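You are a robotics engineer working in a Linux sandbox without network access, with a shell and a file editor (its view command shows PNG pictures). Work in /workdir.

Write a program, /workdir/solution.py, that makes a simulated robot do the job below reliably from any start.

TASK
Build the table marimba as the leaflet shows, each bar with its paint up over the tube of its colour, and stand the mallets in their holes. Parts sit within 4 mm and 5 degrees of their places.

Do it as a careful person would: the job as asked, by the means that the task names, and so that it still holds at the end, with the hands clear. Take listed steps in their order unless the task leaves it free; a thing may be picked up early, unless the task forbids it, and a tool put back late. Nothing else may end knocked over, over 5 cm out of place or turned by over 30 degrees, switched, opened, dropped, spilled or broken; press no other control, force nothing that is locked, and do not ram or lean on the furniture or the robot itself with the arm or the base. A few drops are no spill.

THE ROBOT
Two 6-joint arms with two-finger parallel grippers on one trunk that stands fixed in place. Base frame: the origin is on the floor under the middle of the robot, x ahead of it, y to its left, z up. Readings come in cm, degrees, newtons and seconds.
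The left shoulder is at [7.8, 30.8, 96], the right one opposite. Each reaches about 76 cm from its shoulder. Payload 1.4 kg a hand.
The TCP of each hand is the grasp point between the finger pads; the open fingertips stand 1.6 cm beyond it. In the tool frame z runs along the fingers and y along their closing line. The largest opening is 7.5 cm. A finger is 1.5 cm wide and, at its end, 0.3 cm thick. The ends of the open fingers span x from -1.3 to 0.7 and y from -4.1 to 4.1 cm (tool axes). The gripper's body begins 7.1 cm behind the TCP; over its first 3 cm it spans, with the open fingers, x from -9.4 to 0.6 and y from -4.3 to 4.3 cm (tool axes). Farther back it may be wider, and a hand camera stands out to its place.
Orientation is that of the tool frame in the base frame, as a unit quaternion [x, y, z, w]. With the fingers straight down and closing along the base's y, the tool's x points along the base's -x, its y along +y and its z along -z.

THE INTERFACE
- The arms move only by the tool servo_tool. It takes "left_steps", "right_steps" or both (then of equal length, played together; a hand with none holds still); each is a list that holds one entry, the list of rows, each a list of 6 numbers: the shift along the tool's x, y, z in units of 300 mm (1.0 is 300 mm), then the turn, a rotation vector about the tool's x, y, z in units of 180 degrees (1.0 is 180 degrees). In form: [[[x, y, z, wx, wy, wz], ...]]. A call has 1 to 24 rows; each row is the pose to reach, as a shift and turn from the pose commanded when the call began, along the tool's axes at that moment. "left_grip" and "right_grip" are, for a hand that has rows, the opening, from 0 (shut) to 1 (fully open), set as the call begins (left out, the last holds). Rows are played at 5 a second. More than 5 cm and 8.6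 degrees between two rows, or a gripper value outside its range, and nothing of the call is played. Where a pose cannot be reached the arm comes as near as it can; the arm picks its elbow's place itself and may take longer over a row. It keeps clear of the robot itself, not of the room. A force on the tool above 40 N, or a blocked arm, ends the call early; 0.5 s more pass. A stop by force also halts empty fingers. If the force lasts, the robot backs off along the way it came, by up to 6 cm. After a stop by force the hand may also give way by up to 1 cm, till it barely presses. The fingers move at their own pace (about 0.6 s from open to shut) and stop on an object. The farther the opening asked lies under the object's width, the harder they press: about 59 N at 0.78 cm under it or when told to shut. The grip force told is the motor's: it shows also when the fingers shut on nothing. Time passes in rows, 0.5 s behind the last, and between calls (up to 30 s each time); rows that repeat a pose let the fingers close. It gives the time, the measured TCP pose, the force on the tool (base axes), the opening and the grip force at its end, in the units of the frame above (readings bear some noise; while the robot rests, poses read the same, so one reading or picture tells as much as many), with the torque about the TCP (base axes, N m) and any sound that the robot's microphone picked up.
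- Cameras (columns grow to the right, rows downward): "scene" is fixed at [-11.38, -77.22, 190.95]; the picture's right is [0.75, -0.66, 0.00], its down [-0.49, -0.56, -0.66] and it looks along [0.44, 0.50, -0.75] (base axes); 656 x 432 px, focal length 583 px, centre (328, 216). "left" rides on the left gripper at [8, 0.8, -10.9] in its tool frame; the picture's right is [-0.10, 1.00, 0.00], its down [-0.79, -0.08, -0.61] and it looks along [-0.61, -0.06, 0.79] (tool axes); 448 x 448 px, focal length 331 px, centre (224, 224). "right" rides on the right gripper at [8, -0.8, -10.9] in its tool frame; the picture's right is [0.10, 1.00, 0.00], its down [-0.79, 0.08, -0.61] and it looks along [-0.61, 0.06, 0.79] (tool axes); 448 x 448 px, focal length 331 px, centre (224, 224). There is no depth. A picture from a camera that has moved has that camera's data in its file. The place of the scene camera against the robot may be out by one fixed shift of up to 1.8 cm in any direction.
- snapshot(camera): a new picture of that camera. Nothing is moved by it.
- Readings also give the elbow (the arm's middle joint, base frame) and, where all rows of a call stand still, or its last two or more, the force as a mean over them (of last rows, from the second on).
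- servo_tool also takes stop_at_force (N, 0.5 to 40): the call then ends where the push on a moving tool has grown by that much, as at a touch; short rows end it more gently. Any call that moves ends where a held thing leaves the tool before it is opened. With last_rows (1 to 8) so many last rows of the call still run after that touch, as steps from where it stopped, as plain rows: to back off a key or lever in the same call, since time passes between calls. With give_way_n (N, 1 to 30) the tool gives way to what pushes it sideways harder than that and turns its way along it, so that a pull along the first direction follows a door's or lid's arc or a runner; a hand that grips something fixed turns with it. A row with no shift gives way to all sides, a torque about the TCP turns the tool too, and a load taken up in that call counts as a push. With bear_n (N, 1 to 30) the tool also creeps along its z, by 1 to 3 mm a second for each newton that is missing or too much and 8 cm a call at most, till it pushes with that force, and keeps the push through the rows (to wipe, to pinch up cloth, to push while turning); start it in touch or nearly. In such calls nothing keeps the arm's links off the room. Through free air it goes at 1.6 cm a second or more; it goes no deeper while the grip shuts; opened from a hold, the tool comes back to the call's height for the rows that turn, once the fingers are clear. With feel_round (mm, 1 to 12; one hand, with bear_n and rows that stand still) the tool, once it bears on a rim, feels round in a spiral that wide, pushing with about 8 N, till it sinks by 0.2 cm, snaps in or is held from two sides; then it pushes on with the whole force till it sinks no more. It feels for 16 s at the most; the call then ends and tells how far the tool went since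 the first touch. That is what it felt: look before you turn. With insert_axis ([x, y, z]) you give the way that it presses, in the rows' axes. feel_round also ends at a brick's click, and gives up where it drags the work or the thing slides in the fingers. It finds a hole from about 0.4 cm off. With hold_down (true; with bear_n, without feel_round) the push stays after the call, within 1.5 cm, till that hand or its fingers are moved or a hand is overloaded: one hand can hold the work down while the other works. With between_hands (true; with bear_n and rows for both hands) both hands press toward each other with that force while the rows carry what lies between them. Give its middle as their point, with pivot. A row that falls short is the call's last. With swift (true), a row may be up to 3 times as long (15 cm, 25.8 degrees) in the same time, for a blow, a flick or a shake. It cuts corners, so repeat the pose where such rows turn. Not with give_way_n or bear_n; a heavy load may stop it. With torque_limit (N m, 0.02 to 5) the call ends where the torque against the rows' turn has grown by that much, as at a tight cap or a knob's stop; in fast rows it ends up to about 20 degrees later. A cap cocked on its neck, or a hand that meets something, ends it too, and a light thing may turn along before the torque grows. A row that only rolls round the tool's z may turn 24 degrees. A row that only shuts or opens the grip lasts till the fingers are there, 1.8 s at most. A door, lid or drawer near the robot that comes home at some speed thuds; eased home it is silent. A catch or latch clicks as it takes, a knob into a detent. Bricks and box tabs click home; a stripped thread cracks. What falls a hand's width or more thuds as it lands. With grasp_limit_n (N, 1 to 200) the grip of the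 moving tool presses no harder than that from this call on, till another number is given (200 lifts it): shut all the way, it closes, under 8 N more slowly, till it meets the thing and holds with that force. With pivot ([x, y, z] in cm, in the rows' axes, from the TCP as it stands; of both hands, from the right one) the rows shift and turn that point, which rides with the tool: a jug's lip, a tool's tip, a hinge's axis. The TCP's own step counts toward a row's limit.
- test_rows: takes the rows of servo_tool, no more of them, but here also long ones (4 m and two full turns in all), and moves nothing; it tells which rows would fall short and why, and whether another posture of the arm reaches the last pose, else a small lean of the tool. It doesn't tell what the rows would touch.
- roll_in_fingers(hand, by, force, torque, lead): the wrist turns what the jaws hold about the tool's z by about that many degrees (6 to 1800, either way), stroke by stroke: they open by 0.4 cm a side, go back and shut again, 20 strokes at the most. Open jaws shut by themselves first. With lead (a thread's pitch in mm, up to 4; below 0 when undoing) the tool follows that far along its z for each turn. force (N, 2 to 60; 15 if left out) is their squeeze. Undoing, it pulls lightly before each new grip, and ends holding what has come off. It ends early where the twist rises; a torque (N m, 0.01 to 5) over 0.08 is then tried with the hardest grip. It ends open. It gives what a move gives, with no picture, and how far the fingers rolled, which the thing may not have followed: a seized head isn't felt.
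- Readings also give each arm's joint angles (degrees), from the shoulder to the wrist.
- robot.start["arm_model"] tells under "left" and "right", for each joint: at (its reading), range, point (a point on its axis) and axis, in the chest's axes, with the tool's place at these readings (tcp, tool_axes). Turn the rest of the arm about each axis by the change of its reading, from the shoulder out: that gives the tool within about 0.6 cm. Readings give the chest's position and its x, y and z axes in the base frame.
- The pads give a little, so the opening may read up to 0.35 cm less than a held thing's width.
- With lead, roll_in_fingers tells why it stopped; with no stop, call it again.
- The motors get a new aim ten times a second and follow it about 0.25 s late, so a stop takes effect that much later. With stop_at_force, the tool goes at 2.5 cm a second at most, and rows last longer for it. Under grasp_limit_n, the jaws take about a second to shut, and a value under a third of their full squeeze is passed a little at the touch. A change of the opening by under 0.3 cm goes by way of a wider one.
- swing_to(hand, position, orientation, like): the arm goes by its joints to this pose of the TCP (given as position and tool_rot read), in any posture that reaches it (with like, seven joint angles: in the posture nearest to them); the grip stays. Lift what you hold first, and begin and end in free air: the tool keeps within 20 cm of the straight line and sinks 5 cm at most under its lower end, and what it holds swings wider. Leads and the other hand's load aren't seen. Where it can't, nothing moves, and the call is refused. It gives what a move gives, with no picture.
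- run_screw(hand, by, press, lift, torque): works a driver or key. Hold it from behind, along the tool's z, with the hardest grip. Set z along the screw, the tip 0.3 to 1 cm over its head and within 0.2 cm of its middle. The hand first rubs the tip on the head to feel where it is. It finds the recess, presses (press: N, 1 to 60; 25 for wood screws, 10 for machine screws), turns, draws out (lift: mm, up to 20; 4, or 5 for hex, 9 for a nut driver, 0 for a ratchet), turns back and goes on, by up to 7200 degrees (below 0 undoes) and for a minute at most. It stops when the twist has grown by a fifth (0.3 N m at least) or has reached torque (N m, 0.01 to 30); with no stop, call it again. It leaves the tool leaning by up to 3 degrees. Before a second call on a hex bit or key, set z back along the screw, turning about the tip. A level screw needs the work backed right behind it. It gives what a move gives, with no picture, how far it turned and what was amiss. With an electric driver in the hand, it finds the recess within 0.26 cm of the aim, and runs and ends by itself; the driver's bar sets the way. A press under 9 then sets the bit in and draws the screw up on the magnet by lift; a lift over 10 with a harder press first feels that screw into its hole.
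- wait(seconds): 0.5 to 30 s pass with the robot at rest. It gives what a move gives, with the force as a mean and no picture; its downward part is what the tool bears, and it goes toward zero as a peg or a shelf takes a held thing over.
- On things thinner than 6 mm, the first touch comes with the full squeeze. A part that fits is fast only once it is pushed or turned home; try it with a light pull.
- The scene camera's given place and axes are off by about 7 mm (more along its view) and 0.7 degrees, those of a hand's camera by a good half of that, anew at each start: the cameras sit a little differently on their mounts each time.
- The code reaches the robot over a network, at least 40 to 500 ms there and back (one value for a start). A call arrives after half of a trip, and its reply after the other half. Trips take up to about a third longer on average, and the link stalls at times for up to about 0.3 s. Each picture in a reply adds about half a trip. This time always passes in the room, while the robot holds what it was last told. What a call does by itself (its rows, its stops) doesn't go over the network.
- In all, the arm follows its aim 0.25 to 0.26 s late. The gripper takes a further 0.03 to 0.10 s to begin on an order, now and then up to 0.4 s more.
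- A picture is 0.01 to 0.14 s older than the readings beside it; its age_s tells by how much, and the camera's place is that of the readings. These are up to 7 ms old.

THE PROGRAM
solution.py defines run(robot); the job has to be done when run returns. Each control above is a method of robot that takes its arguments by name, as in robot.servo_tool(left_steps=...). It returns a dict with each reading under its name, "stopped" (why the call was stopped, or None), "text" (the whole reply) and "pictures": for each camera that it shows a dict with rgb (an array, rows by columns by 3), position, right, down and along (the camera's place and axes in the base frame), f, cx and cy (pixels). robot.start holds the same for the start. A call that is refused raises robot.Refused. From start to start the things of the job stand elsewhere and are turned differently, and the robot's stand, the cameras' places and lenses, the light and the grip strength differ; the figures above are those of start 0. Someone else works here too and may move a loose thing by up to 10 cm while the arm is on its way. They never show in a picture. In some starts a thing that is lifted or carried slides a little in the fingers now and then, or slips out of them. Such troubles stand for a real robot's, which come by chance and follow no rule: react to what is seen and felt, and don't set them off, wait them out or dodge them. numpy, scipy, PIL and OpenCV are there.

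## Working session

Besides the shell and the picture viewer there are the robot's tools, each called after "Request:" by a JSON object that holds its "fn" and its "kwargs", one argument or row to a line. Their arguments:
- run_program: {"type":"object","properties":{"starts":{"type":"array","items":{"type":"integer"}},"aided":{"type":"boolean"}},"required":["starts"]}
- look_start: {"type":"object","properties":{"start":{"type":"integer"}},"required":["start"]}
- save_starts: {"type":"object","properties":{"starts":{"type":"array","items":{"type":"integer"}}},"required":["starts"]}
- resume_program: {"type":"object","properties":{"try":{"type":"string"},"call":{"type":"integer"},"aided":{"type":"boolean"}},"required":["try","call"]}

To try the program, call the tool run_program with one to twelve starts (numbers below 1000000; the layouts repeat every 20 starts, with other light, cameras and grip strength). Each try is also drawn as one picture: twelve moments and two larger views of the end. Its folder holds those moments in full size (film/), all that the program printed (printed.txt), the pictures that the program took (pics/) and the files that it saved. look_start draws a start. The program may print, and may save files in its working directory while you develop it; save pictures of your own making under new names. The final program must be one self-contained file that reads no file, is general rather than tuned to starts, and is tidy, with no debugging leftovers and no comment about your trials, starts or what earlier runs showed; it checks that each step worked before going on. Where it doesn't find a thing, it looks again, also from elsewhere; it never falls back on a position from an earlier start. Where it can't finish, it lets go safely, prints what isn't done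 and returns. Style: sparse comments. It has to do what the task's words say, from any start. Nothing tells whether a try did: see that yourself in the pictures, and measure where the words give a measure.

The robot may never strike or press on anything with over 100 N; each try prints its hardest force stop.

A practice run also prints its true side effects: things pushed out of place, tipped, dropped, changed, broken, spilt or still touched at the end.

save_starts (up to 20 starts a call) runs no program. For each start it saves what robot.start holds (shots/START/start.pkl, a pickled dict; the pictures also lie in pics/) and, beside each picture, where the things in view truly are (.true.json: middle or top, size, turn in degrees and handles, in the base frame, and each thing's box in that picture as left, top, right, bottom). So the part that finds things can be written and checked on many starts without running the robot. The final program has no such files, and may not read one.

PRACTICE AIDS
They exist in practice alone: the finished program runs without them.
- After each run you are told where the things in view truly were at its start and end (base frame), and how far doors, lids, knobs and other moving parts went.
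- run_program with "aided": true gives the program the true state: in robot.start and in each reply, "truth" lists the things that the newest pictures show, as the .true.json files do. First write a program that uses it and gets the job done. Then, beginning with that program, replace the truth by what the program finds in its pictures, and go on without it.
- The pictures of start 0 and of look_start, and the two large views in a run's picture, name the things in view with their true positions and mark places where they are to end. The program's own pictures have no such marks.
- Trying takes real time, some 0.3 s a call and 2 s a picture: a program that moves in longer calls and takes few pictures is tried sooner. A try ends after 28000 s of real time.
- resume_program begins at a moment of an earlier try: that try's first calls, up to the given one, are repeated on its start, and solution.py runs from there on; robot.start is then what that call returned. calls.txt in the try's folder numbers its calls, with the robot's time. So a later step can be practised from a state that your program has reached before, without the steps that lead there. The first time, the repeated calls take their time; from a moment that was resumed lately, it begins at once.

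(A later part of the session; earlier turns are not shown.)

```bash
cd /workdir/dev; cat src/c_view.py src/d_belief.py src/e_arm.py
```

```text
# ---------------------------------------------------------------- pictures

# hue and its spread; the range of saturation; the range of saturation plus brightness against the table (logarithms)
COLOURS = {
    'red': (4, 11, 0.3, 9, 0.5, 9), 'orange': (33, 8, 0.4, 9, 0.85, 9), 'yellow': (55, 8, 0.45, 9, 0.85, 9),
    'green': (145, 20, 0.25, 9, 0.1, 9), 'teal': (180, 11, 0.35, 9, 0.3, 9), 'blue': (207, 11, 0.3, 9, 0, 9),
    'purple': (275, 24, 0.22, 9, -0.2, 9), 'white': (0, 999, -1, 0.3, 0.38, 9), 'felt': (138, 20, 0.18, 9, -0.6, 0.6),
    'wood': (25, 11, 0.22, 0.9, -0.2, 0.95), 'rosewood': (-5, 25, 0.03, 0.5, -0.5, 0.7), 'bamboo': (53, 13, 0.12, 9, -1.5, 0.8),
    'beech': (42, 8, 0.22, 0.7, 0.1, 1.1), 'rubber': (0, 999, -1, 0.28, -9, -0.15),
}

Fit = namedtuple('Fit', 'twist doubt length edges spots colour paint surprise')


def strength(change):
    grey = change.mean(-1)
    return np.sqrt(grey ** 2 + 4 * ((change - grey[..., None]) ** 2).mean(-1))


class View:
    """One picture, with the maps of edges and colours that shapes are matched against."""

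    def __init__(self, picture):
        self.f, self.centre = picture['f'], np.array([picture['cx'], picture['cy']]) - 0.5
        self.image = cv2.GaussianBlur(picture['rgb'].astype(np.float32) + 20, (0, 0), 0.6)
        self.size = np.array(self.image.shape[1::-1])
        self.free = np.ones(self.image.shape[:2], np.uint8)
        self.tint, self.maps = np.zeros(3, np.float32), {}

    def project(self, points):
        return points[..., :2] / np.maximum(points[..., 2:], 0.5) * self.f + self.centre

    def rays(self, pixels):
        return np.c_[(pixels - self.centre) / self.f, np.ones(len(pixels))]

    def shows(self, points, border=4):
        pixels = self.project(points)
        return (points[..., Z] > 2) & (pixels > border).all(-1) & (pixels < self.size - 1 - border).all(-1)

    def index(self, points):
        x, y = np.moveaxis(np.clip(self.project(points) + 0.5, 0, self.size - 1).astype(int), -1, 0)
        return y, x

    def cover(self, points):
        cv2.fillConvexPoly(self.free, cv2.convexHull(self.project(points).astype(np.int32)), 0)

    def neutral(self, chart):
        chart = chart * self.free
        chart[..., [0, -1], :] = chart[..., [0, -1]] = 0
        return chart

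    def colour(self, name, grow=0):
        """From -1 to 1: how much each pixel, or the best one near it, looks like the colour."""
        if grow:
            if (name, grow) not in self.maps:
                self.maps[name, grow] = cv2.dilate(cv2.erode(self.colour(name), np.ones((2, 2))), np.ones((2 * grow + 2,) * 2))
            return self.maps[name, grow]
        if 'hue' not in self.maps:
            r, g, b = cv2.split(np.log(self.image) - self.tint)
            u, v = r - (g + b) / 2, (g - b) * 0.866
            self.maps['hue'] = np.arctan2(v, u) / RAD, np.hypot(u, v), np.hypot(u, v) + np.maximum(np.maximum(r, g), b)
        if name not in self.maps:
            (hue, sat, glow), (mean, spread, s0, s1, l0, l1) = self.maps['hue'], COLOURS[name]
            room = np.minimum(2 * (1.25 - abs((hue - mean + 180) % 360 - 180) / spread), np.minimum(glow - l0, l1 - glow) / 0.12)
            self.maps[name] = self.neutral(np.clip(np.minimum(room, np.minimum(sat - s0, s1 - sat) / 0.07), -1, 1).astype(np.float32))
        return self.maps[name]

    def ridges(self, blur):
        """Edges in eight directions, smeared, less their surroundings."""
        if 'edges' not in self.maps:
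            r, g, b = cv2.split(np.log(self.image))
            slopes = [(cv2.Sobel(c, -1, 1, 0) / 8, cv2.Sobel(c, -1, 0, 1) / 8) for c in ((r + g + b) / 3, (r - b) * 0.8, (r + b - 2 * g) * 0.5)]
            xx, xy, yy = (sum(s[i] * s[j] for s in slopes) for i, j in ((0, 0), (0, 1), (1, 1)))
            across = [np.sqrt(abs(xx * c * c + xy * (2 * c * s) + yy * s * s)) for c, s, _ in ring(1, 0, 16)[:8].tolist()]
            self.maps['edges'] = [np.clip((across[k] - 1.2 * across[k - 4]) / 0.06, 0, 1) * self.free for k in range(8)]
        if blur not in self.maps:
            wide = [cv2.GaussianBlur(cv2.dilate(e, np.ones((2 * blur + 1,) * 2)), (0, 0), blur) for e in self.maps['edges']]
            self.maps[blur] = self.neutral(np.array([w - 0.7 * cv2.blur(w, (14 * blur + 1,) * 2) for w in wide]))
        return self.maps[blur]

    def edges(self, shape, T, others):
        """The shape's edge points in sight: places on it, pixels, normals in the picture, weights."""
        points, steps = shape.outline(inv(T)[:3, 3])
        seen = place(T, points)
        i = np.nonzero(self.shows(seen))[0]
        i = i[~Solids.join([others, shape.solids.moved(T)]).hide(seen[i])]
        pixels = self.project(seen[i])
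        along = (self.project(place(T, points[i] + steps[i] / 100)) - pixels) * 100
        return points[i], pixels, unit(along[:, ::-1] * [1, -1]), np.minimum(norm(along) / 4, 1)

    def spots(self, shape, T, others):
        seen = place(T, shape.spots)
        i = np.nonzero(self.shows(seen))[0]
        return i[~Solids.join([others, shape.solids.moved(T)]).hide(seen[i])]

    def colour_score(self, shape, spots, poses, grow=0):
        """The sum of the spots' likeness to their colours, for each pose."""
        score = np.zeros(len(poses))
        for name in set(shape.colours[spots]):
            score += self.colour(name, grow)[self.index(place(poses, shape.spots[spots][shape.colours[spots] == name]))].sum(1)
        return score

    def match(self, pixels, normals, reach):
        """The way along each normal to the likeliest edge, and that edge's strength."""
        k = np.arange(-reach - 0.5, reach + 0.6, 0.5)
        line = pixels[:, None] + k[:, None] * normals[:, None]
        strip = sum(cv2.remap(self.image, (line + side * normals[:, None, ::-1] * [1, -1]).astype(np.float32), None,
                              cv2.INTER_LINEAR, borderMode=cv2.BORDER_REPLICATE) for side in (-1.2, 0, 1.2))
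        g, k = strength((strip[:, 2:] - strip[:, :-2]) / strip.mean(1, keepdims=True)), k[1:-1]
        peaks = np.where((g[:, 1:-1] >= g[:, 2:]) & (g[:, 1:-1] > g[:, :-2]), g[:, 1:-1], 0)
        j = 1 + (np.minimum(peaks, 0.15 + 0.2 * peaks) * np.exp(-(k[1:-1] / reach) ** 2)).argmax(1)
        i = np.arange(len(pixels))
        left, middle, right = g[i, j - 1], g[i, j], g[i, j + 1]
        return k[j] + np.clip((left - right) / np.minimum(left - 2 * middle + right, -1e-6), -1, 1) / 4, peaks[i, j - 1]

    def slopes(self, T, points, normals):
        """How far each edge point moves along its normal for a small twist of the pose."""
        seen = place(T, points)
        pull = np.c_[normals, -(normals * seen[:, :2]).sum(1) / seen[:, Z]] * self.f / seen[:, 2:] @ T[:3, :3]
        return np.c_[pull, np.cross(points, pull) * RAD]

    def search(self, shape, T, doubt, others, seeded):
        """The twist of the pose, within the doubt, that lays the shape best on the edges and colours."""
        points, _, normals, weights = self.edges(shape, T, others)
        if weights.sum() < 8:
            return np.zeros(6)
        slopes = self.slopes(T, points, normals) * np.sqrt(weights / weights.sum())[:, None]
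        root = np.linalg.cholesky(np.linalg.inv(np.linalg.inv(doubt) + seeded * slopes.T @ slopes / 12))
        reach = np.linalg.norm(slopes @ root)
        i = np.searchsorted(np.cumsum(weights), (np.arange(140) + 0.5) / 140 * weights.sum())
        points, ways = points[i], np.round(np.arctan2(normals[i, 1], normals[i, 0]) / np.pi * 8).astype(int) % 8
        spots = self.spots(shape, T, others)
        best, scale, count = np.zeros((1, 6)), 1.0, 1200 if reach > 5 else 360
        while reach * scale > 0.7:
            tries = np.r_[best, np.repeat(best, count // len(best), 0) + RANDOM.normal(size=(count, 6)) * scale * 1.2]
            poses = T @ exp(tries @ root.T)
            score = 60 * self.ridges(3 if reach * scale > 5 else 1)[(ways, *self.index(place(poses, points)))].mean(1)
            score += self.colour_score(shape, spots, poses) * min(1, 16 / max(len(spots), 1)) - (tries ** 2).sum(1) / 2
            best, scale, count = tries[np.argsort(-score)[:20]], scale * 0.55, 360
        return root @ best[0]

    def fit(self, shape, T, doubt, others, seeded=False):
        """Fits the shape near the pose; None if too little of it is in sight."""
        twist, trust = self.search(shape, T, doubt, others, seeded), np.linalg.inv(doubt)
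        for reach in (4, 3, 2):
            now = T @ exp(twist)
            points, pixels, normals, weights = self.edges(shape, now, others)
            if weights.sum() < 8:
                return None
            gaps, peaks = self.match(pixels, normals, reach)
            slopes, step = self.slopes(now, points, normals), np.zeros(6)
            for _ in range(5):
                w = weights * np.minimum(peaks / 0.1, 1) / (1 + ((gaps - slopes @ step) * 3 / reach) ** 2) ** 2
                known = slopes.T @ (slopes * w[:, None]) + trust
                step = np.linalg.solve(known, slopes.T @ (w * gaps) - trust @ twist)
            twist = log(exp(twist) @ exp(step))
        hits = weights * np.minimum(peaks / 0.08, 1) * (abs(gaps - slopes @ step) < 0.8)
        spots = self.spots(shape, now, others)
        likeness = [self.colour_score(shape, s, now[None])[0] / max(len(s), 2) for s in (spots, spots[shape.colours[spots] == shape.colours[:1]])]
        return Fit(twist, np.linalg.inv(known), weights.sum(), hits.sum() / weights.sum(), len(spots), *likeness, twist @ trust @ twist)

# ---------------------------------------------------------------- what is where

class Belief:
    """A Kalman filter over the errors of the arms, the cameras and the things."""

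    def __init__(self):
        self.nodes, self.P = [], np.zeros((0, 0))

    def add(self, node):
        self.nodes.append(node)
        self.P = np.pad(self.P, (0, 6))
        return slice(len(self.P) - 6, len(self.P))

    def fade(self, slot, keep, noise):
        self.P[slot] *= keep
        self.P[:, slot] *= keep
        self.P[slot, slot] += noise

    def link(self, thing, camera):
        """How the errors bear on the thing's pose as the camera sees it, and the doubt about that pose."""
        A = adjoint(inv(thing.world())) @ (thing.jacobian() - camera.jacobian())
        return A, A @ self.P @ A.T + spread(0.02, 0.12)

    def learn(self, A, doubt, fit):
        gain = self.P @ A.T @ np.linalg.inv(doubt)
        self.P = self.P - gain @ (doubt - fit.doubt) @ gain.T
        self.P = (self.P + self.P.T) / 2
        change = gain @ fit.twist
        for node in self.nodes:
            node.correct(change[node.slot])


def spread(move, rotate):
    return np.diag(np.r_[np.broadcast_to(move, 3), np.broadcast_to(rotate, 3)] ** 2.0)


class Node:
    """A pose that rides on another one."""

    def __init__(self, belief, parent, T, noise):
        self.belief, self.slot = belief, belief.add(self)
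        self.attach(parent, T, noise)

    def attach(self, parent, T, noise):
        self.parent, self.T = parent, T
        self.belief.fade(self.slot, 0, noise)

    def loosen(self, noise):
        self.belief.fade(self.slot, 1, noise)

    def world(self):
        return self.parent.world() @ self.T if self.parent else self.T

    def jacobian(self):
        J = self.parent.jacobian() if self.parent else np.zeros((6, len(self.belief.P)))
        J[:, self.slot] = adjoint(self.world())
        return J

    def correct(self, change):
        self.T = self.T @ exp(change)


class Joints:
    """The tool's pose by the joint readings, their unknown offsets and the play of the first joint."""
    PLAY = 0.17

    def __init__(self, belief, base, q):
        self.belief, self.slot, self.base, self.q = belief, belief.add(self), base, q
        self.offset, self.play = np.zeros(6), 0.0
        belief.fade(self.slot, 0, np.diag([0.7, 0.8, 1.0, 2.5, 2.5, 2.5]) ** 2)

    def move(self, q):
        self.play = np.clip(self.play - (q[0] - self.q[0]), -self.PLAY, self.PLAY)
        self.q = q

    def true(self):
        return self.q + self.offset + [self.play, 0, 0, 0, 0, 0]

    def world(self):
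        return forward(self.base, self.true())

    def jacobian(self):
        J = np.zeros((6, len(self.belief.P)))
        J[:, self.slot] = np.array([adjoint(T)[:, 3 + a] for T, a in zip(joint_frames(self.base, self.true()), JOINT_AXES)]).T
        return J

    def correct(self, change):
        self.offset = self.offset + change


class Thing(Node):
    def __init__(self, belief, kind, number, shape):
        super().__init__(belief, None, np.eye(4), 0)
        self.kind, self.number, self.shape = kind, number, shape
        self.name = f'{PAINTS[number]} {kind}' if kind in ('tube', 'bar') else kind
        self.found, self.match = False, 0.0

    def level_doubt(self, move, rotate):
        """Doubts that are given along the parent's axes, in the thing's own."""
        axes = np.kron(np.eye(2), self.T[:3, :3])
        return axes.T @ spread(move, rotate) @ axes

    def set_on(self, parent, T, move, rotate):
        self.T, self.found = T, True
        self.attach(parent, T, self.level_doubt(move, rotate))

    def slide(self, move, rotate):
        """It may have slid in the fingers that hold it."""
        A = adjoint(inv(self.T))
        self.loosen(A @ spread(move, rotate) @ A.T)

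    def nudge(self, move, rotate):
        """It may have slid on what it stands on."""
        self.loosen(self.level_doubt((move, move, 0), (0, 0, rotate)))

# ---------------------------------------------------------------- arms

FULL_OPENING = 7.5
MOUNT_TURN = {1: (-28.47, -31.36, 91.82), -1: (-30.58, -27.7, 81.12)}
DRAG = np.array([0.28, 1.0, 0.47, 0.45, 0.36, 0.32])  # joint friction: how far each joint trails its command
STIFFNESS = np.array([140, 140, 140, 17.5, 17.5, 17.5])  # N cm for each degree
SAG = np.array([0, 0.1, 0.2, 0, 0, 0])
PART_WEIGHT = 0.35


def camera_pose(picture):
    return pose(Rotation.from_matrix(np.c_[picture['right'], picture['down'], picture['along']]), picture['position'])


def tool_pose(reply, name):
    return pose(Rotation.from_quat(reply[name + '_tool_rot']), reply[name + '_position'])


def camera_mount(side):
    return exp(np.r_[8, 0.8 * side, -10.9, MOUNT_TURN[side]])


def hand_balls(opening, side):
    """Balls (x, y, z, radius) that fill the hand, in the tool's frame."""
    edges = [(0, 1, 4), (1, 2, 5), (3, 8, 8), (4, 5, 3), (5, 7, 5), (11, 10, 6), (0, 10, 4)]
    finger = np.concatenate([np.linspace(FINGER[a], FINGER[b], n) for a, b, n in edges]) + [0, opening / 2, 0]
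    body = np.c_[tuple(grid([-0.9, -4.4, -7.9], [-2.9, 0, 2.9], [-7.8, -11]))]
    camera = place(camera_mount(side), np.c_[tuple(grid([-1.4, 0, 1.4], [-1.4, 1.4], [-0.6, -1.7]))])
    parts = ((np.r_[finger, finger * [1, -1, 1]], 0), (body, 1.9), (camera, 1.2),
             ([[5.5, 0.4 * side, -12], [2.5, 0, -12]], 1.5), ([[-4.4, 0, -15.5]], 4.2))
    return np.concatenate([np.c_[points, np.full(len(points), radius)] for points, radius in parts])


class Arm:
    def __init__(self, belief, start, name):
        self.name, self.side = name, 1 if name == 'left' else -1
        self.base = shift(6, 30 * self.side, 96)
        self.command = tool_pose(start, name)
        self.mount = camera_mount(self.side)
        self.joints = Joints(belief, self.base, inverse(self.base, self.command)[0])
        self.hand = Node(belief, self.joints, np.eye(4), spread(0.2, 0.3))
        self.camera = Node(belief, self.hand, self.mount, spread(0.4, 0.3))
        self.held, self.fingers_seen, self.lead = None, 0, np.zeros(6)
        self.read(start)

    def read(self, reply):
        self.opening, self.force = reply[self.name + '_width'], np.array(reply[self.name + '_force'])
        self.moved_to(tool_pose(reply, self.name))

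    def moved_to(self, reading):
        """Takes a new reading. What the offsets don't explain is known less well the farther the arm went."""
        q = inverse(self.base, reading)[0]
        way = abs(q - self.joints.q).max()
        keep = np.exp(-way / 30 - min(way, 0.5) / 25)
        self.joints.move(q)
        self.hand.T = exp(keep * log(self.hand.T))
        self.hand.belief.fade(self.hand.slot, keep, (1 - keep ** 2) * spread(0.2, 0.3))

    def pose(self):
        return self.hand.world()

    def solve(self, T):
        """True joint angles for true hand poses, and the room to the limits of the motors."""
        q, room = inverse(self.base, T @ inv(self.hand.T))
        motor = q - self.joints.offset
        room = np.minimum(room, np.minimum(motor - JOINT_LOW, JOINT_HIGH - motor)[..., [0, 1, 3, 4, 5]].min(-1))
        return q, room

    def at(self, q):
        return forward(self.base, q) @ self.hand.T

    def balls(self, T, opening=None):
        """Centres and radii of the balls that fill the arm at a stack of hand poses."""
        hand = hand_balls(self.opening if opening is None else opening, self.side)
        frames = joint_frames(self.base, self.solve(T)[0])
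        elbow, wrist, swivel = (frames[k][..., :3, 3] for k in (2, 3, 4))
        links = [swivel, (swivel + wrist) / 2] + [wrist + (elbow - wrist) * t for t in np.linspace(0, 1, 6)]
        return np.concatenate([place(T, hand[:, :3]), np.stack(links, -2)], -2), np.r_[hand[:, 3], [4.2] * len(links)]

    def strain(self, q, push):
        """How far the joints' commands must lie beyond the joints for the fingertips to push with a force."""
        *frames, tool = joint_frames(self.base, q)
        tip = place(tool, [0, 0, 1.6])
        return np.array([np.cross(tip - T[:3, 3], push) @ T[:3, axis] for T, axis in zip(frames, JOINT_AXES)]) / STIFFNESS

    def commands(self, path, push):
        """Tool poses to command for a path of true joint angles. Each joint's command leads it by its friction."""
        way, true, play = [], self.joints.true(), np.array([self.joints.play, 0, 0, 0, 0, 0])
        push = np.add(push, [0, 0, PART_WEIGHT if self.held else 0])
        for q in path:
            going = abs(q - true) > 0.04
            self.lead, true = np.where(going, np.sign(q - true), self.lead), np.where(going, q, true)
            play[0] = -Joints.PLAY * self.lead[0] if going[0] else play[0]
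            way.append(true - self.joints.offset - play - SAG + self.lead * DRAG + self.strain(q, push))
        return forward(self.base, np.maximum(way + way[-1:], np.where(np.arange(6) == 2, 4, -999)))
```

```bash
cd /workdir/dev; cat src/f_world.py src/g_motion.py
```

```text
# ---------------------------------------------------------------- seeing

TABLE_TINT = np.array([0.04, 0.03, -0.07], np.float32)
LYING = turn(Y, 90)
STANCES = {'mallet': shift(z=MALLET_LEVEL) @ LYING}


class World:
    def __init__(self, robot):
        self.robot, self.belief = robot, Belief()
        self.arms = [Arm(self.belief, robot.start, name) for name in ('left', 'right')]
        self.table = Node(self.belief, None, shift(z=74.5), spread((0, 0, 1.5), 0))
        self.frame = Thing(self.belief, 'frame', 0, frame_shape())
        self.tubes = [Thing(self.belief, 'tube', k, tube_shape(k)) for k in range(8)]
        self.rails = [Thing(self.belief, 'rail', k, rail_shape()) for k in range(2)]
        self.bars = [Thing(self.belief, 'bar', k, bar_shape(k)) for k in range(8)]
        self.mallets = [Thing(self.belief, 'mallet', k, mallet_shape()) for k in range(2)]
        self.rests = [Thing(self.belief, 'rest', k, rest_shape()) for k in range(2)]
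        self.things = [self.frame, *self.tubes, *self.rails, *self.bars, *self.mallets, *self.rests]
        self.rail_ends = [Thing(self.belief, 'rail', 0, rail_shape([arm.side])) for arm in self.arms]
        self.tints, self.region, self.load, self.origin = {}, None, None, None

    def known(self, but=()):
        return [t for t in self.things + self.rail_ends if t.found and t not in but]

    def look(self, arm, wanted=()):
        """Takes a picture and updates all that it shows. Returns the things that it showed for certain."""
        picture = self.robot.snapshot(camera=arm.name)['pictures'][arm.name]
        arm.moved_to(camera_pose(picture) @ inv(arm.mount))
        return self.digest(arm, View(picture), wanted)

    def digest(self, arm, view, wanted):
        self.find_fingers(arm, view)
        self.balance(arm, view)
        seen, eye = [], inv(arm.camera.world())
        shares = {t: view.shows(place(eye @ t.world(), t.shape.edges[::4, 0] if len(t.shape.edges) else t.shape.spots)).mean()
                  for t in self.known()}
        for thing in sorted(shares, key=lambda t: (t is not self.frame, norm((eye @ t.world())[:3, 3]))):
            if shares[thing] > 0.02 and self.measure(arm, view, thing):
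                seen.append(thing)
        for thing in wanted:
            if thing not in seen and self.seek(arm, view, thing, seen):
                seen.append(thing)
        return seen

    def find_fingers(self, arm, view):
        """The fingers in the picture tell where the camera sits on the hand."""
        fingers = finger_shape(arm.opening)
        if arm.fingers_seen < 8 and arm.opening > 4 and not arm.held:
            A, doubt = self.belief.link(arm.hand, arm.camera)
            fit = view.fit(fingers, inv(arm.camera.T), doubt, Solids())
            if fit and fit.edges > 0.45:
                self.belief.learn(A, doubt, fit)
                arm.fingers_seen += 1
        view.fingers = fingers.solids.moved(inv(arm.camera.T), 0.1)
        for points in np.split(fingers.skin, [8, 15, 23, 30]):
            view.cover(place(inv(arm.camera.T), points))
        view.maps.clear()

    def blinds(self, arm, view, thing=None):
        eye = inv(arm.camera.world())
        return Solids.join([view.fingers] + [t.shape.solids.moved(eye @ t.world()) for t in self.known([thing])])

    def on_table(self, arm, view, step, height=0.0):
        """Points of a grid above the table that lie in the picture."""
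        x, y = grid(np.arange(26, 86, step), np.arange(-70, 70, step))
        points = np.c_[x, y, np.full(len(x), height)]
        seen = place(inv(arm.camera.world()) @ self.table.world(), points)
        ok = view.shows(seen) & (norm(seen) < 75)
        return points[ok], seen[ok]

    def balance(self, arm, view):
        """Colours are judged against that of the table."""
        points, seen = self.on_table(arm, view, 1.5)
        seen = seen[(points[:, X] > 36) & (points[:, X] < 76) & (abs(points[:, Y]) < 48)]
        seen = seen[~self.blinds(arm, view).hide(seen)]
        if len(seen) > 60 or arm.name not in self.tints:
            samples = view.image[view.index(seen)] if len(seen) > 60 else view.image[view.free > 0]
            self.tints[arm.name] = np.median(np.log(samples), 0) - TABLE_TINT
        view.tint = self.tints[arm.name]

    def believable(self, fit):
        return bool(fit and fit.length > 15 and fit.surprise < 40 and fit.edges + 0.1 * min(fit.colour, 0) > 0.36 + 1.2 / fit.length ** 0.5)

    def convincing(self, thing, fit):
        return (self.believable(fit) and fit.length > 45 and fit.spots >= 0.3 * len(thing.shape.spots) and fit.colour > 0
                and fit.paint > 0 and fit.edges + 0.2 * fit.colour > 0.55 + 2.2 / fit.length ** 0.5)

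    def measure(self, arm, view, thing):
        A, doubt = self.belief.link(thing, arm.camera)
        fit = view.fit(thing.shape, inv(arm.camera.world()) @ thing.world(), doubt, self.blinds(arm, view, thing))
        if self.believable(fit):
            self.belief.learn(A, doubt, fit)
            thing.match = fit.edges
            return fit

    def guesses(self, arm, view, thing, stance, seen):
        """The few poses on the table at which the thing's colours fit the picture best."""
        camera = inv(self.table.world()) @ arm.camera.world()
        shape, round_one = thing.shape, thing.kind == 'tube'
        points = self.on_table(arm, view, 0.5 if round_one else 0.8, shape.spots[:, Z].max() if round_one else 0)[0]
        points = points[norm(points - camera[:3, 3]) < (70 if thing is self.frame else 55)]
        if not len(points):
            return []
        taken = Solids.join([t.shape.fences.moved(inv(self.table.world()) @ t.world()) for t in seen if t.kind == thing.kind])
        x, y, _ = points[taken.distance((points * [1, 1, 0] + stance[:3, 3] + [0, 0, 0.3])[:, None], 0) > 1].T
        grow = 7 if thing is self.frame else 1
        yaws = {'frame': np.arange(-40, 41, 4), 'tube': [0], 'rail': np.arange(-90, 90, 2), 'mallet': np.arange(0, 360, 6)}
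        yaws = yaws.get(thing.kind, np.arange(-90, 90, 6))
        facing = np.arctan2(y - camera[Y, 3], x - camera[X, 3]) / RAD * round_one
        places = inv(camera) @ shift(x, y) @ turn(Z, facing)
        spots = np.arange(len(shape.spots))
        if round_one:
            spots = spots[~shape.solids.moved(shift(15, 0, -25)).hide(shape.spots + [15, 0, -25])]
        rare = spots[shape.colours[spots] == shape.colours[0]] if thing.kind != 'frame' else spots
        stances = turn(Z, yaws) @ stance
        scores = np.zeros((len(yaws), len(x)), np.float32)
        for k, T in enumerate(stances):
            few = np.nonzero(view.colour_score(shape, rare[::max(1, len(rare) // 4)], places @ T, grow) > 0.5)[0]
            scores[k, few] = view.colour_score(shape, spots, places[few] @ T, grow) + 0.3 * view.colour_score(shape, spots, places[few] @ T).clip(0)
        best = []
        while len(best) < 3 and scores.max(initial=0) > 0.3 * len(spots):
            k, i = np.unravel_index(scores.argmax(), scores.shape)
            best.append(camera @ places[i] @ stances[k])
            scores[:, np.hypot(x - x[i], y - y[i]) < 2] = 0
        return best

    def seek(self, arm, view, thing, seen):
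        """Looks for the thing anywhere on the table."""
        eye = inv(arm.camera.world())
        others = Solids.join([view.fingers] + [t.shape.solids.moved(eye @ t.world()) for t in seen])
        before = thing.parent, thing.T, thing.found, self.belief.P.copy()
        best = None
        for T in self.guesses(arm, view, thing, STANCES.get(thing.kind, np.eye(4)), seen):
            thing.set_on(self.table, T, (3, 3, 0.03), (0.2, 0.2, 0 if thing.kind == 'tube' else 10))
            A, doubt = self.belief.link(thing, arm.camera)
            fit = view.fit(thing.shape, eye @ thing.world(), doubt, others, seeded=True)
            if self.convincing(thing, fit):
                twin = [t for t in self.known([thing]) if t.kind == thing.kind
                        and norm(t.world()[:3, 3] - (thing.world() @ exp(fit.twist))[:3, 3]) < 1.5]
                if not twin and (best is None or fit.edges + fit.colour > best[1].edges + best[1].colour):
                    best = T, fit
        thing.parent, thing.T, thing.found, self.belief.P = before
        if best:
            thing.set_on(self.table, best[0], (3, 3, 0.03), (0.2, 0.2, 0 if thing.kind == 'tube' else 10))
            self.belief.learn(*self.belief.link(thing, arm.camera), best[1])
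            return best[1]


# ---------------------------------------------------------------- moving

class Trouble(Exception):
    """A step did not work as planned."""


def eased(count):
    t = np.arange(1, count + 1) / count
    return (t + t * t * (3 - 2 * t)) / 2


def gap_between(A, B):
    d = log(inv(A) @ B)
    return norm(d[..., :3]), norm(d[..., 3:])


class Rig(World):
    def play(self, moves, grips=None):
        """Plays commanded poses, {arm: stack}. Returns False if the robot stopped short."""
        length = max(map(len, moves.values()))
        ways = {arm: np.concatenate([[arm.command], way] + [way[-1:]] * (length - len(way))) for arm, way in moves.items()}
        splits = np.ceil(np.max([np.array(gap_between(w[:-1], w[1:])) / [[4.6], [8]] for w in ways.values()], (0, 1)) + 1e-6)
        ways = {arm: np.concatenate([between(a, b, np.arange(1, n + 1) / n) for a, b, n in zip(w, w[1:], splits)])
                for arm, w in ways.items()}
        for rows in np.array_split(np.arange(int(splits.sum())), np.ceil(splits.sum() / 24)):
            call = {arm.name + '_steps': [(log(inv(arm.command) @ way[rows]) / np.repeat([30, 180], 3)).tolist()]
                    for arm, way in ways.items()}
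            call.update({arm.name + '_grip': float(np.clip(w / FULL_OPENING, 0, 1)) for arm, w in (grips or {}).items()})
            reply = self.robot.servo_tool(**call)
            short = bool(reply['stopped']) or 'as far as' in reply['text'] or 'now the measured' in reply['text']
            for arm in self.arms:
                arm.read(reply)
                if arm in ways:
                    arm.command = tool_pose(reply, arm.name) if short else ways[arm][rows[-1]]
            if short:
                return False
        return True

    def follow(self, paths, grips=None, push=(0, 0, 0)):
        """Follows paths of true joint angles, {arm: stack}, pushing with a force."""
        if not self.play({arm: arm.commands(path, push) for arm, path in paths.items()}, grips):
            raise Trouble('an arm was stopped on its way')

    def glide(self, goals, pace=1.5, push=(0, 0, 0)):
        """Moves hands along straight lines, through one goal or a list of them."""
        goals = {arm: np.concatenate([[arm.pose()], np.reshape(g, (-1, 4, 4))]) for arm, g in goals.items()}
        counts = np.max([np.array(gap_between(g[:-1], g[1:])) / [[pace], [3 * pace]] for g in goals.values()], (0, 1))
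        paths = {}
        for arm, g in goals.items():
            paths[arm], room = arm.solve(np.concatenate([between(a, b, eased(int(n) + 2)) for a, b, n in zip(g, g[1:], counts)]))
            if room.min() < min(0, arm.solve(g[0])[1] - 0.5):
                raise Trouble(f'the {arm.name} arm cannot reach that far')
        self.follow(paths, push=push)

    def grip(self, grips):
        self.play({arm: np.array([arm.command] * 3) for arm in grips}, grips)

    def obstacles(self, but=()):
        things = [t for t in self.known(but) if not any(t is arm.held for arm in self.arms)]
        return Solids.join([t.shape.fences.moved(t.world()) for t in things])

    def clearance(self, arm, poses, obstacles, opening=None, load=None, ground=1):
        """The gap between the arm, with its load, and all else, at each hand pose."""
        centres, radii = arm.balls(poses, opening)
        if load:
            points = load.shape.outline(np.array([99.0, 0, 0]))[0][::5]
            centres = np.concatenate([centres, place(poses @ load.T, points)], 1)
            radii = np.r_[radii, np.zeros(len(points))]
        return np.minimum(obstacles.distance(centres, radii), ground * ((centres[..., Z] - radii).min(1) - self.table.T[Z, 3]))

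    def apart(self, arm, poses, other_pose=None):
        """The gap to the other arm."""
        other = self.arms[arm is self.arms[0]]
        mine, theirs = arm.balls(poses), other.balls((other.pose() if other_pose is None else other_pose).reshape(-1, 4, 4))
        a, b = np.nonzero(mine[1])[0], np.nonzero(theirs[1])[0]
        return (norm(mine[0][:, a, None] - theirs[0][:, None, b]) - mine[1][a, None] - theirs[1][b]).min((1, 2))

    def raised(self, arm, T, height):
        """The pose lifted to a height, and drawn in toward the shoulder as far as the reach demands."""
        inward = unit((arm.base - T)[:3, 3] * [1, 1, 0])
        poses = shift(*(np.outer([0, 1, 2, 4, 6, 9, -3, -6], inward) + [0, 0, max(height - T[Z, 3], 0)]).T) @ T
        ok = arm.solve(poses)[1] > 1
        return poses[ok.argmax()] if ok.any() else T

    def ways(self, arm, start, goal):
        """Paths of joint angles to try: over ever higher tops, then by way of random postures."""
        def straight(a, b):
            return arm.solve(between(a, b, np.linspace(0, 1, 2 + int(gap_between(a, b)[0]))))[0]

        def joined(up, over, *vias):
            first, last = straight(start, up), straight(over, goal)
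            keys = [first[-1], *vias, last[0]]
            return np.concatenate([first, *[np.linspace(a, b, int(abs(b - a) @ [1, 1, 0.7, 0.4, 0.3, 0.2]) + 2)
                                            for a, b in zip(keys, keys[1:])], last])

        for height in [0, *np.arange(min(start[Z, 3], goal[Z, 3]) + 2.5, 106, 2.5)]:
            yield joined(self.raised(arm, start, height), self.raised(arm, goal, height))
        for _ in range(400):
            ends = np.array([shift(z=RANDOM.uniform(0, 7)) @ T @ shift(z=-RANDOM.uniform(0, 6)) for T in (start, goal)])
            q, room = arm.solve(ends)
            via = q[0] + (q[1] - q[0]) * RANDOM.uniform(0, 1, 6) + RANDOM.uniform(-1, 1, 6) * [8, 20, 25, 20, 10, 10] - [0, 20, -5, 0, 0, 0]
            top = arm.at(via)
            if min(room.min(), arm.solve(top)[1]) > 1 and 25 < top[X, 3] < ends[:, X, 3].max() + 2 and top[Z, 3] < 112:
                yield joined(*ends, via)

    def route(self, arm, goal, opening=None):
        """The first path of joint angles to the goal that keeps clear of everything, or None."""
        start, obstacles, best = arm.pose(), self.obstacles(), (-0.8, None)
        opening = max(arm.opening, opening or 0)
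        ends = self.clearance(arm, np.array([start, goal]), obstacles, opening, arm.held)
        for path in self.ways(arm, start, goal):
            poses = arm.at(path)
            steps = np.array(gap_between(poses[:-1], poses[1:]))
            way = np.r_[0, np.cumsum(np.maximum(steps[0], steps[1] / 2))]
            wanted = np.minimum(2.2, np.minimum(ends[0] + 0.3 * np.maximum(way - 3, 0), ends[1] + 0.3 * np.maximum(way[-1] - way - 3, 0)))
            spare = min((self.clearance(arm, poses, obstacles, opening, arm.held) - wanted).min(), self.apart(arm, poses).min() - 2)
            if spare > best[0]:
                slow = np.minimum(np.minimum(way, way[-1] - way) / 5 + 0.4, 1)
                time = np.r_[0, np.cumsum(np.diff(way) / slow[1:])] + 1e-9 * np.arange(len(way))
                rows = int(time[-1] / 3.2) + 1
                best = spare, np.array([np.interp(np.arange(1, rows + 1) / rows * time[-1], time, q) for q in path.T]).T
            if spare > -0.15:
                break
        return best[1]

    def travel(self, arm, goal, opening=None):
        path = self.route(arm, goal, opening) if arm.solve(goal)[1] > 0 else None
        if path is None:
            raise Trouble(f'no free way for the {arm.name} arm')
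        self.follow({arm: path}, None if opening is None else {arm: opening})

    def park(self, arm):
        goal = shift(30, 42 * arm.side, 100) @ reaching(15 * arm.side, 0)
        if gap_between(arm.pose(), goal)[0] > 5:
            self.travel(arm, goal)

    def take_turn(self, arm):
        self.park(self.arms[arm is self.arms[0]])

    def view_from(self, arm, x, y, z, tilt, wanted=(), swing=0.0):
        self.take_turn(arm)
        heading = np.arctan2(y - arm.base[Y, 3], x - arm.base[X, 3]) / RAD * 0.6 + swing
        poses = shift(x, y, z) @ reaching(heading, np.arange(tilt, 60))
        self.travel(arm, poses[(arm.solve(poses)[1] > 4).argmax()], 0)
        return self.look(arm, wanted)

    def peek(self, point, distance, wanted, swing=0.0):
        """Looks at a point from a distance, with the arm that can do so best."""
        heading, tilt = grid(np.arange(-60, 61, 15), np.arange(-30, 41, 10))
        obstacles, best = self.obstacles(), (0, None, None)
        for arm in self.arms:
            to_point = point - arm.base[:3, 3]
            attitudes = reaching(np.arctan2(to_point[Y], to_point[X]) / RAD + heading, tilt)
            poses = shift(*point) @ attitudes @ shift(*-place(arm.mount, [0, -0.2 * distance, distance]))
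            scores = np.minimum(arm.solve(poses)[1] / 10, 1) * (self.clearance(arm, poses, obstacles, 0, ground=0.5) > 2)
            scores *= 1 - abs(heading - swing) / 200 - abs(tilt + 10) / 150 - norm(arm.pose()[:3, 3] - point) / 400
            if scores.max() > best[0]:
                best = scores.max(), arm, poses[scores.argmax()]
        if best[1] is None:
            return []
        self.take_turn(best[1])
        self.travel(best[1], best[2], 0)
        return self.look(best[1], wanted)

    def search(self, thing):
        """Looks for the thing, first round where it was last."""
        if thing.parent:
            for distance, swing in ((26, 0), (34, 40), (34, -40)):
                if thing in self.peek(thing.world()[:3, 3], distance, [thing], swing):
                    return
        thing.found = False
        for view in sum(self.viewpoints(), []):
            if thing in self.view_from(*view, [thing]):
                return
        raise Trouble(f'the {thing.name} is nowhere to be seen')

    def missing(self):
        return [t for t in self.things if not t.found]

    def viewpoints(self):
        """Arms and hand places (x, y, z, tilt) that together show the table, the most telling ones first."""
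        x0, y0 = self.frame.T[:2, 3] if self.frame.found else (62, 3)
        rounds = (((-10, 14, 97, 10), (-24, 10, 95, -5), (-26, 36, 97, -5), (-10, 35, 94, 5)),
                  ((-31, 20, 94, -12), (-30, 46, 94, -12), (-18, 50, 96, 0), (-18, 25, 97, 0), (-4, 28, 95, 20), (-18, 0, 99, 0)),
                  ((-12, 48, 100, 15), (-33, 33, 101, -15), (-32, 4, 98, -15), (-8, 5, 100, 25), (-22, 56, 102, 0)))
        return [[(arm, x0 + x, y0 + y * arm.side, z, tilt) for arm in self.arms[::-1] for x, y, z, tilt in views] for views in rounds]

    def survey(self):
        for arm in self.arms:
            self.digest(arm, View(self.robot.start['pictures'][arm.name]), [])
        self.view_from(self.arms[1], 47, -9, 100, 5, [self.frame])
        first, *later = self.viewpoints()
        for view in first:
            self.view_from(*view, self.missing())
        for view in later[0][::-1] + later[1]:
            if self.missing():
                self.view_from(*view, self.missing())
```

```bash
cd /workdir/dev; cat src/h_hands.py
```

```text
# ---------------------------------------------------------------- planning grips

Plan = namedtuple('Plan', 'score arm hold goal')
Options = namedtuple('Options', 'pose ease turn')
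WIDTHS = {'tube': 2 * COLLAR_RADIUS, 'bar': BAR_WIDTH, 'mallet': 1.0, 'rail': 0.3}
OPENINGS = {'tube': 5.6, 'bar': 5.2, 'mallet': 3.0, 'rail': 2.2}


def likenesses(thing):
    """The turns that leave the thing looking the same."""
    return turn(Z, np.arange(0, 360, 180 if thing.kind in ('bar', 'rail') else 10))


def tip_drop(tilt):
    """How far the lowest point of the fingers lies under the TCP."""
    return 1.6 * np.cos(tilt * RAD) + 0.55 * abs(np.sin(tilt * RAD))


def holds(thing):
    """Hand poses in the thing's frame, and what speaks against each."""
    if thing.kind == 'tube':
        tilt = np.arange(0, 63, 4.0)
        return shift(z=TUBE_HEIGHT[thing.number] - COLLAR / 2 + 0.1) @ reaching(0, tilt) @ shift(z=-0.9), abs(tilt - 25) / 100
    if thing.kind == 'bar':
        tilt, back = grid(np.arange(0, 51, 5.0), np.arange(0, BAR_LENGTH[thing.number] / 2 - 2, 1.25))
        return shift(-back, 0, 0.2 + tip_drop(tilt)) @ reaching(0, tilt), abs(tilt - 25) / 100 + back / 25
    tilt, low = grid(np.arange(64, 92, 4.0), [0, 1.5, 3])
    return shift(z=-low) @ reaching(0, tilt) @ shift(z=-0.5), (tilt - 64) / 60 + abs(low - 1.5) / 30


def pin_holds(side):
    heading, tilt = grid(np.arange(-45, 46, 7.5), np.arange(16, 68, 3.0))
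    on_pin = shift(0, side * END_PIN, FELT_TOP + 0.3 + tip_drop(tilt)) @ turn(Z, heading) @ shift(-0.8 * np.sin(tilt * RAD))
    return on_pin @ reaching(0, tilt), abs(tilt - 30) / 150 + abs(heading) / 300


class Planner(Rig):
    def ease(self, arm, poses, obstacles, opening, ground=5):
        """From 0 to 1: how well the arm can work at each pose; below 0 where it cannot."""
        flat = poses.reshape(-1, 4, 4)
        q, room = arm.solve(flat)
        score = np.minimum(np.minimum(room, arm.solve(shift(z=2.5) @ flat)[1] + 1) / 12 - 0.1, 1)
        i = np.nonzero(score > 0)[0]
        if len(i):
            gaps = np.min([self.clearance(arm, shift(z=up) @ flat[i], obstacles, opening, ground=ground) for up in (0, 1.5)], 0)
            score[i] = np.minimum(score[i], gaps / 0.8 - 0.1) * (1 - abs(q[i, 4:]).sum(1) / 1500)
        return score.reshape(poses.shape[:-2])

    def options(self, thing, T, obstacles, opening, lift=0.0):
        """For each arm and hold: how well it suits the thing at a pose, and which likeness of the thing suits it best."""
        alike = likenesses(thing)
        slope = abs((T @ alike)[:, Z, Y])
        alike = alike[slope < slope.min() + 0.1]
        poses = (shift(z=lift) @ T @ alike)[:, None] @ holds(thing)[0]
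        ease = np.array([self.ease(arm, poses, obstacles, opening) for arm in self.arms])
        return Options(T, ease.max(1), alike[ease.argmax(1)])

    def link(self, thing, here, there):
        """The best way to take the thing at one pose and to let go of it at another; its score is below 0 if there is none."""
        grips, costs = holds(thing)
        least = np.minimum(here.ease, there.ease)
        scores = np.where(least > 0, least * (1 + 0.1 * (here.ease + there.ease) - costs), -1)
        k = np.unravel_index(scores.argmax(), scores.shape)
        return Plan(scores[k], self.arms[k[0]], here.turn[k] @ grips[k[1]], there.pose @ there.turn[k] @ inv(here.turn[k]))

    def free_spots(self, thing, obstacles):
        """Poses on the table with room all round, in the part of it where the job's things lay."""
        x, y, yaw = grid(np.arange(30, 62, 2.0), np.arange(-60, 70, 2.0), np.arange(-90, 90, 15) if thing.kind == 'bar' else [0])
        poses = self.table.world() @ shift(x, y) @ turn(Z, yaw)
        points = place(poses, thing.shape.edges[::8, 0])
        inside = (points[..., :2] @ self.region[:, :2].T + self.region[:, 2]).max((1, 2)) < 0
        room = np.min([obstacles.distance(points[inside] + [0, 0, up], 0) for up in (0, 4, 8)], 0)
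        return poses[inside][room > 1.6]

    def stopover(self, thing, here, there, keep_free, dead_end=-1.0):
        """The best first step to a spot on the table from which the thing can go on to its place.

        A spot from which it cannot go on scores dead_end.
        """
        obstacles, best = self.obstacles([thing]), Plan(-1, None, None, None)
        spots = self.free_spots(thing, Solids.join([obstacles, keep_free]))
        if here.ease.max() <= 0 or not len(spots):
            return best
        sides = turn(Z, [0, 180] if thing.kind == 'bar' else [-60, -30, 0, 30, 60])
        grips = (spots[:, None] @ sides)[:, :, None] @ holds(thing)[0][::3]
        reach = np.array([arm.solve(grips)[1].max(1).clip(0, 20) / 20 for arm in self.arms])
        come, go = ((reach * o.ease[:, None, ::3].clip(0)).max((0, 2)) for o in (here, there))
        detour = (norm(spots[:, :3, 3] - here.pose[:3, 3]) + norm(spots[:, :3, 3] - there.pose[:3, 3])) / 400
        promise = np.minimum(come, np.maximum(go, dead_end)) * (1 - detour) * RANDOM.uniform(0.6, 1, len(spots))
        for tried, k in enumerate(np.argsort(-promise)[:150]):
            midway = self.options(thing, spots[k], obstacles, OPENINGS[thing.kind])
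            first = self.link(thing, here, midway)
            score = min(first.score, max(self.link(thing, midway, there).score, dead_end)) * (1 - detour[k])
            if score > best.score:
                best = first._replace(score=score)
            if best.score > max(0.9 - tried / 60, 0.25):
                break
        return best

    def pin_plan(self, rail, goal):
        """Holds on the rail's end pins for both hands."""
        obstacles, plans = self.obstacles([rail]), []
        for arm in self.arms:
            grips, costs = pin_holds(arm.side)
            here, there = (self.ease(arm, T @ grips, obstacles, OPENINGS['rail']) for T in (rail.world(), goal))
            least = np.minimum(here, there)
            scores = np.where(least > 0, least * (1 + 0.1 * (here + there) - costs), -1)
            plans.append(Plan(scores.max(), arm, grips[scores.argmax()], goal))
        return plans


# ---------------------------------------------------------------- taking and putting

Seat = namedtuple('Seat', 'pose entry release')  # in the frame; the heights over it at which the part enters and is let go


def seat_of(kind, k):
    if kind == 'tube':
        return Seat(shift(0, SLOT_Y[k], SHELF_TOP + COLLAR - TUBE_HEIGHT[k]), TUBE_HEIGHT[k] - COLLAR, 1.6)
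    if kind == 'bar':
        return Seat(shift(0, SLOT_Y[k], BOARD_TOP + FELT_TOP), PIN_TOP - FELT_TOP, 1.0)
    side = 1 - 2 * k
    if kind == 'rail':
        slant = np.arctan2(DOWEL_X[1] - DOWEL_X[-1], 2 * BOARD_Y) / RAD
        return Seat(shift(side * (DOWEL_X[1] + DOWEL_X[-1]) / 2, 0, BOARD_TOP) @ turn(Z, -side * slant), DOWEL_TOP - BOARD_TOP, 0.0)
    return Seat(shift(0, side * BOARD_Y, BOARD_TOP + MALLET_HALF - MALLET_DEPTH), MALLET_DEPTH, 0.0)


class Hands(Planner):
    def hover(self, arm, T, height):
        """The pose raised by the height, or by as much of it as the arm can reach."""
        poses = shift(z=np.linspace(height, 0, 9)) @ T
        return poses[(arm.solve(poses)[1] > 1).argmax()]

    def watch(self, arm, thing):
        """Looks, and makes sure that the thing is about where it was."""
        before = thing.world()
        if thing not in self.look(arm, [] if arm.held else [thing]):
            raise Trouble(f'the {thing.name} is not in sight')
        if gap_between(before, thing.world())[0] > 1.5:
            raise Trouble(f'the {thing.name} has moved')

    def gripping(self, arm):
        return bool(arm.held) and abs(arm.opening - WIDTHS[arm.held.kind] + 0.1) < 0.12 + 0.1 * WIDTHS[arm.held.kind]

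    def inspect(self, arms):
        """Makes sure that the hands still hold their things, and measures how."""
        for arm in arms:
            held, match = arm.held, arm.held.match
            if not self.gripping(arm):
                raise Trouble(f'the {held.name} is not between the fingers')
            held.slide((0.04, 0.01, 0.04), 0.7 if held.kind == 'rail' else (0.15, 0.7, 0.15))
            if held in self.look(arm) and held.match > match - 0.15:
                continue
            say('  RELOOK', held.name, match, held.match)
            for scale in (1, 2.5):
                held.slide(scale * np.array([0.3, 0.03, 0.3]), scale * np.array([1, 4, 1]))
                if held in self.look(arm):
                    break
            else:
                raise Trouble(f'the {held.name} is not in sight')

    def take(self, thing, plans):
        self.load = thing
        if len(plans) == 1:
            self.take_turn(plans[0].arm)
        for plan in plans:
            self.travel(plan.arm, self.hover(plan.arm, thing.world() @ plan.hold, 5), OPENINGS[thing.kind])
        thing.nudge(0.3, 0 if thing.kind == 'tube' else 1)
        for height, pace in ((2.2, 1.5), (0.9, 1), (0, 0.5)):
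            for plan in plans:
                self.watch(plan.arm, thing)
            self.glide({plan.arm: shift(z=height) @ thing.world() @ plan.hold for plan in plans}, pace)
        self.grip({plan.arm: 0 for plan in plans})
        there, thing.found, self.origin = thing.world(), False, (thing.parent, thing.T)
        for plan, held in zip(plans, self.rail_ends if thing.kind == 'rail' else [thing]):
            askew = log(inv(plan.arm.pose()) @ there @ plan.hold) * [1, 0, 1, thing.kind == 'rail', 1, thing.kind == 'rail']
            held.set_on(plan.arm.hand, exp(askew) @ inv(plan.hold), 0, 0)
            held.slide((0.2, 0.1, 0.2), (1.5, 3, 1.5))
            plan.arm.held, held.match = held, 0.0
        self.glide({plan.arm: self.hover(plan.arm, plan.arm.pose(), 2) for plan in plans}, 1)
        self.inspect([plan.arm for plan in plans])

    def lower(self, arms, seat, heights, pace, press=0.0, offsets=(0, 0)):
        poses = self.frame.world() @ shift(*np.transpose(offsets), np.array(heights)) @ seat.pose
        self.glide({arm: poses @ inv(arm.held.T) for arm in arms}, pace, (0, 0, -press))

    def misses(self, arms, seat):
        """From where the held things' holes or tips belong to where they are, in the frame's axes."""
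        return np.concatenate([place(inv(self.frame.world()) @ a.held.world(), a.held.shape.probes) - place(seat.pose, a.held.shape.probes)
                               for a in arms])

    def insert(self, arms, seat):
        """Lines the part up over its seat by sight and lowers it, till it goes in."""
        for attempt in range(8):
            self.frame.nudge(0.05, 0.1)
            for height in (1.0, 0.65, 0.45, 0.45):
                self.lower(arms, seat, seat.entry + height, 0.5)
                self.inspect(arms)
                say('  hover', height, self.misses(arms, seat).ravel())
                if height < 1 and norm(self.misses(arms, seat)[:, :2]).max() < 0.16:
                    break
            self.lower(arms, seat, seat.entry - 0.3, 0.25)
            for offsets in ((0, 0), np.r_[ring(0.3, 0, 6)[:, :2], [[0, 0]]]):
                self.lower(arms, seat, seat.entry - 0.3, 0.4, 1.2, offsets)
                self.inspect(arms)
                say('  DOWN' if len(offsets) == 2 else '  WIGGLE', arms[0].held.name, attempt, (self.misses(arms, seat) - [0, 0, seat.entry]).ravel(), [a.force for a in arms])
                if self.misses(arms, seat)[:, Z].max() < seat.entry - 0.45:
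                    self.lower(arms, seat, min(seat.release, self.misses(arms, seat)[:, Z].min()), 0.6, 0.0 if seat.release else 0.8)
                    say('  DEEP', self.misses(arms, seat).ravel(), [a.force for a in arms])
                    return
        raise Trouble(f'the {arms[0].held.name} does not go in')

    def let_go(self, thing, arms, parent, T, move, rotate):
        """Opens the hands and draws them back. The thing is expected at a pose on its parent."""
        self.grip({arm: WIDTHS[thing.kind] + (0.9 if thing.kind == 'bar' else 1.3) for arm in arms})
        for arm in arms:
            arm.held.found, arm.held = False, None
        thing.set_on(parent, T, move, rotate)
        self.glide({arm: self.raised(arm, arm.pose() @ shift(z=-5 if thing.kind == 'mallet' else -2.5), arm.pose()[Z, 3] + 2.5) for arm in arms})

    def carry(self, arms, goal):
        """Brings the held thing to just above a pose."""
        if arms[0].held.kind == 'rail':
            start, top = arms[0].held.world(), shift(z=1.5) @ goal
            low, high = sorted((start, top), key=lambda T: T[Z, 3])
            corner = shift(-1, 0, high[Z, 3] - low[Z, 3]) @ low
            way = np.concatenate([between(a, b, eased(int(gap_between(a, b)[0] / 1.5) + 1)) for a, b in ((start, corner), (corner, top))])
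            fade = np.linspace(1, 0, len(way))
            self.follow({arm: arm.solve(way @ exp(np.outer(fade, log(inv(start) @ arm.held.world()))) @ inv(arm.held.T))[0] for arm in arms})
        else:
            self.travel(arms[0], self.hover(arms[0], goal @ inv(arms[0].held.T), 1.8))
        for arm in arms:
            arm.held.slide((0.15, 0.05, 0.15), (0.7, 2, 0.7))
        self.inspect(arms)

    def lay(self, thing, arms, parent, T):
        """Lowers the held thing to a pose on the table or the frame, and lets go."""
        self.glide({arm: shift(z=0.6) @ parent.world() @ T @ inv(arm.held.T) for arm in arms})
        self.inspect(arms)
        self.glide({arm: shift(z=-0.1) @ parent.world() @ T @ inv(arm.held.T) for arm in arms}, 0.4)
        astray = (inv(parent.world()) @ arms[0].held.world() - T)[:2, 3]
        self.let_go(thing, arms, parent, shift(*astray) @ T, (0.3, 0.3, 0.03), (0.2, 0.2, 0 if thing.kind == 'tube' else 2))

    def set_down(self, thing, plan):
        self.take(thing, [plan])
        self.carry([plan.arm], plan.goal)
        self.lay(thing, [plan.arm], self.table, inv(self.table.world()) @ plan.goal)
        self.watch(plan.arm, thing)

    def fit_in(self, thing, plans, seat):
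        arms = [plan.arm for plan in plans]
        seat = seat._replace(pose=inv(self.frame.world()) @ plans[0].goal)
        self.take(thing, plans)
        self.carry(arms, self.frame.world() @ shift(z=seat.entry) @ seat.pose)
        self.insert(arms, seat)
        self.frame.nudge(0.1, 0.2)
        self.let_go(thing, arms, self.frame, seat.pose, (0.08, 0.08, 0.6), (1.5, 1.5, 0.3 * (thing.kind in ('bar', 'rail'))))
        for arm in arms:
            self.watch(arm, thing)
        say('RESULT', thing.name, log(inv(seat.pose) @ thing.T))
```

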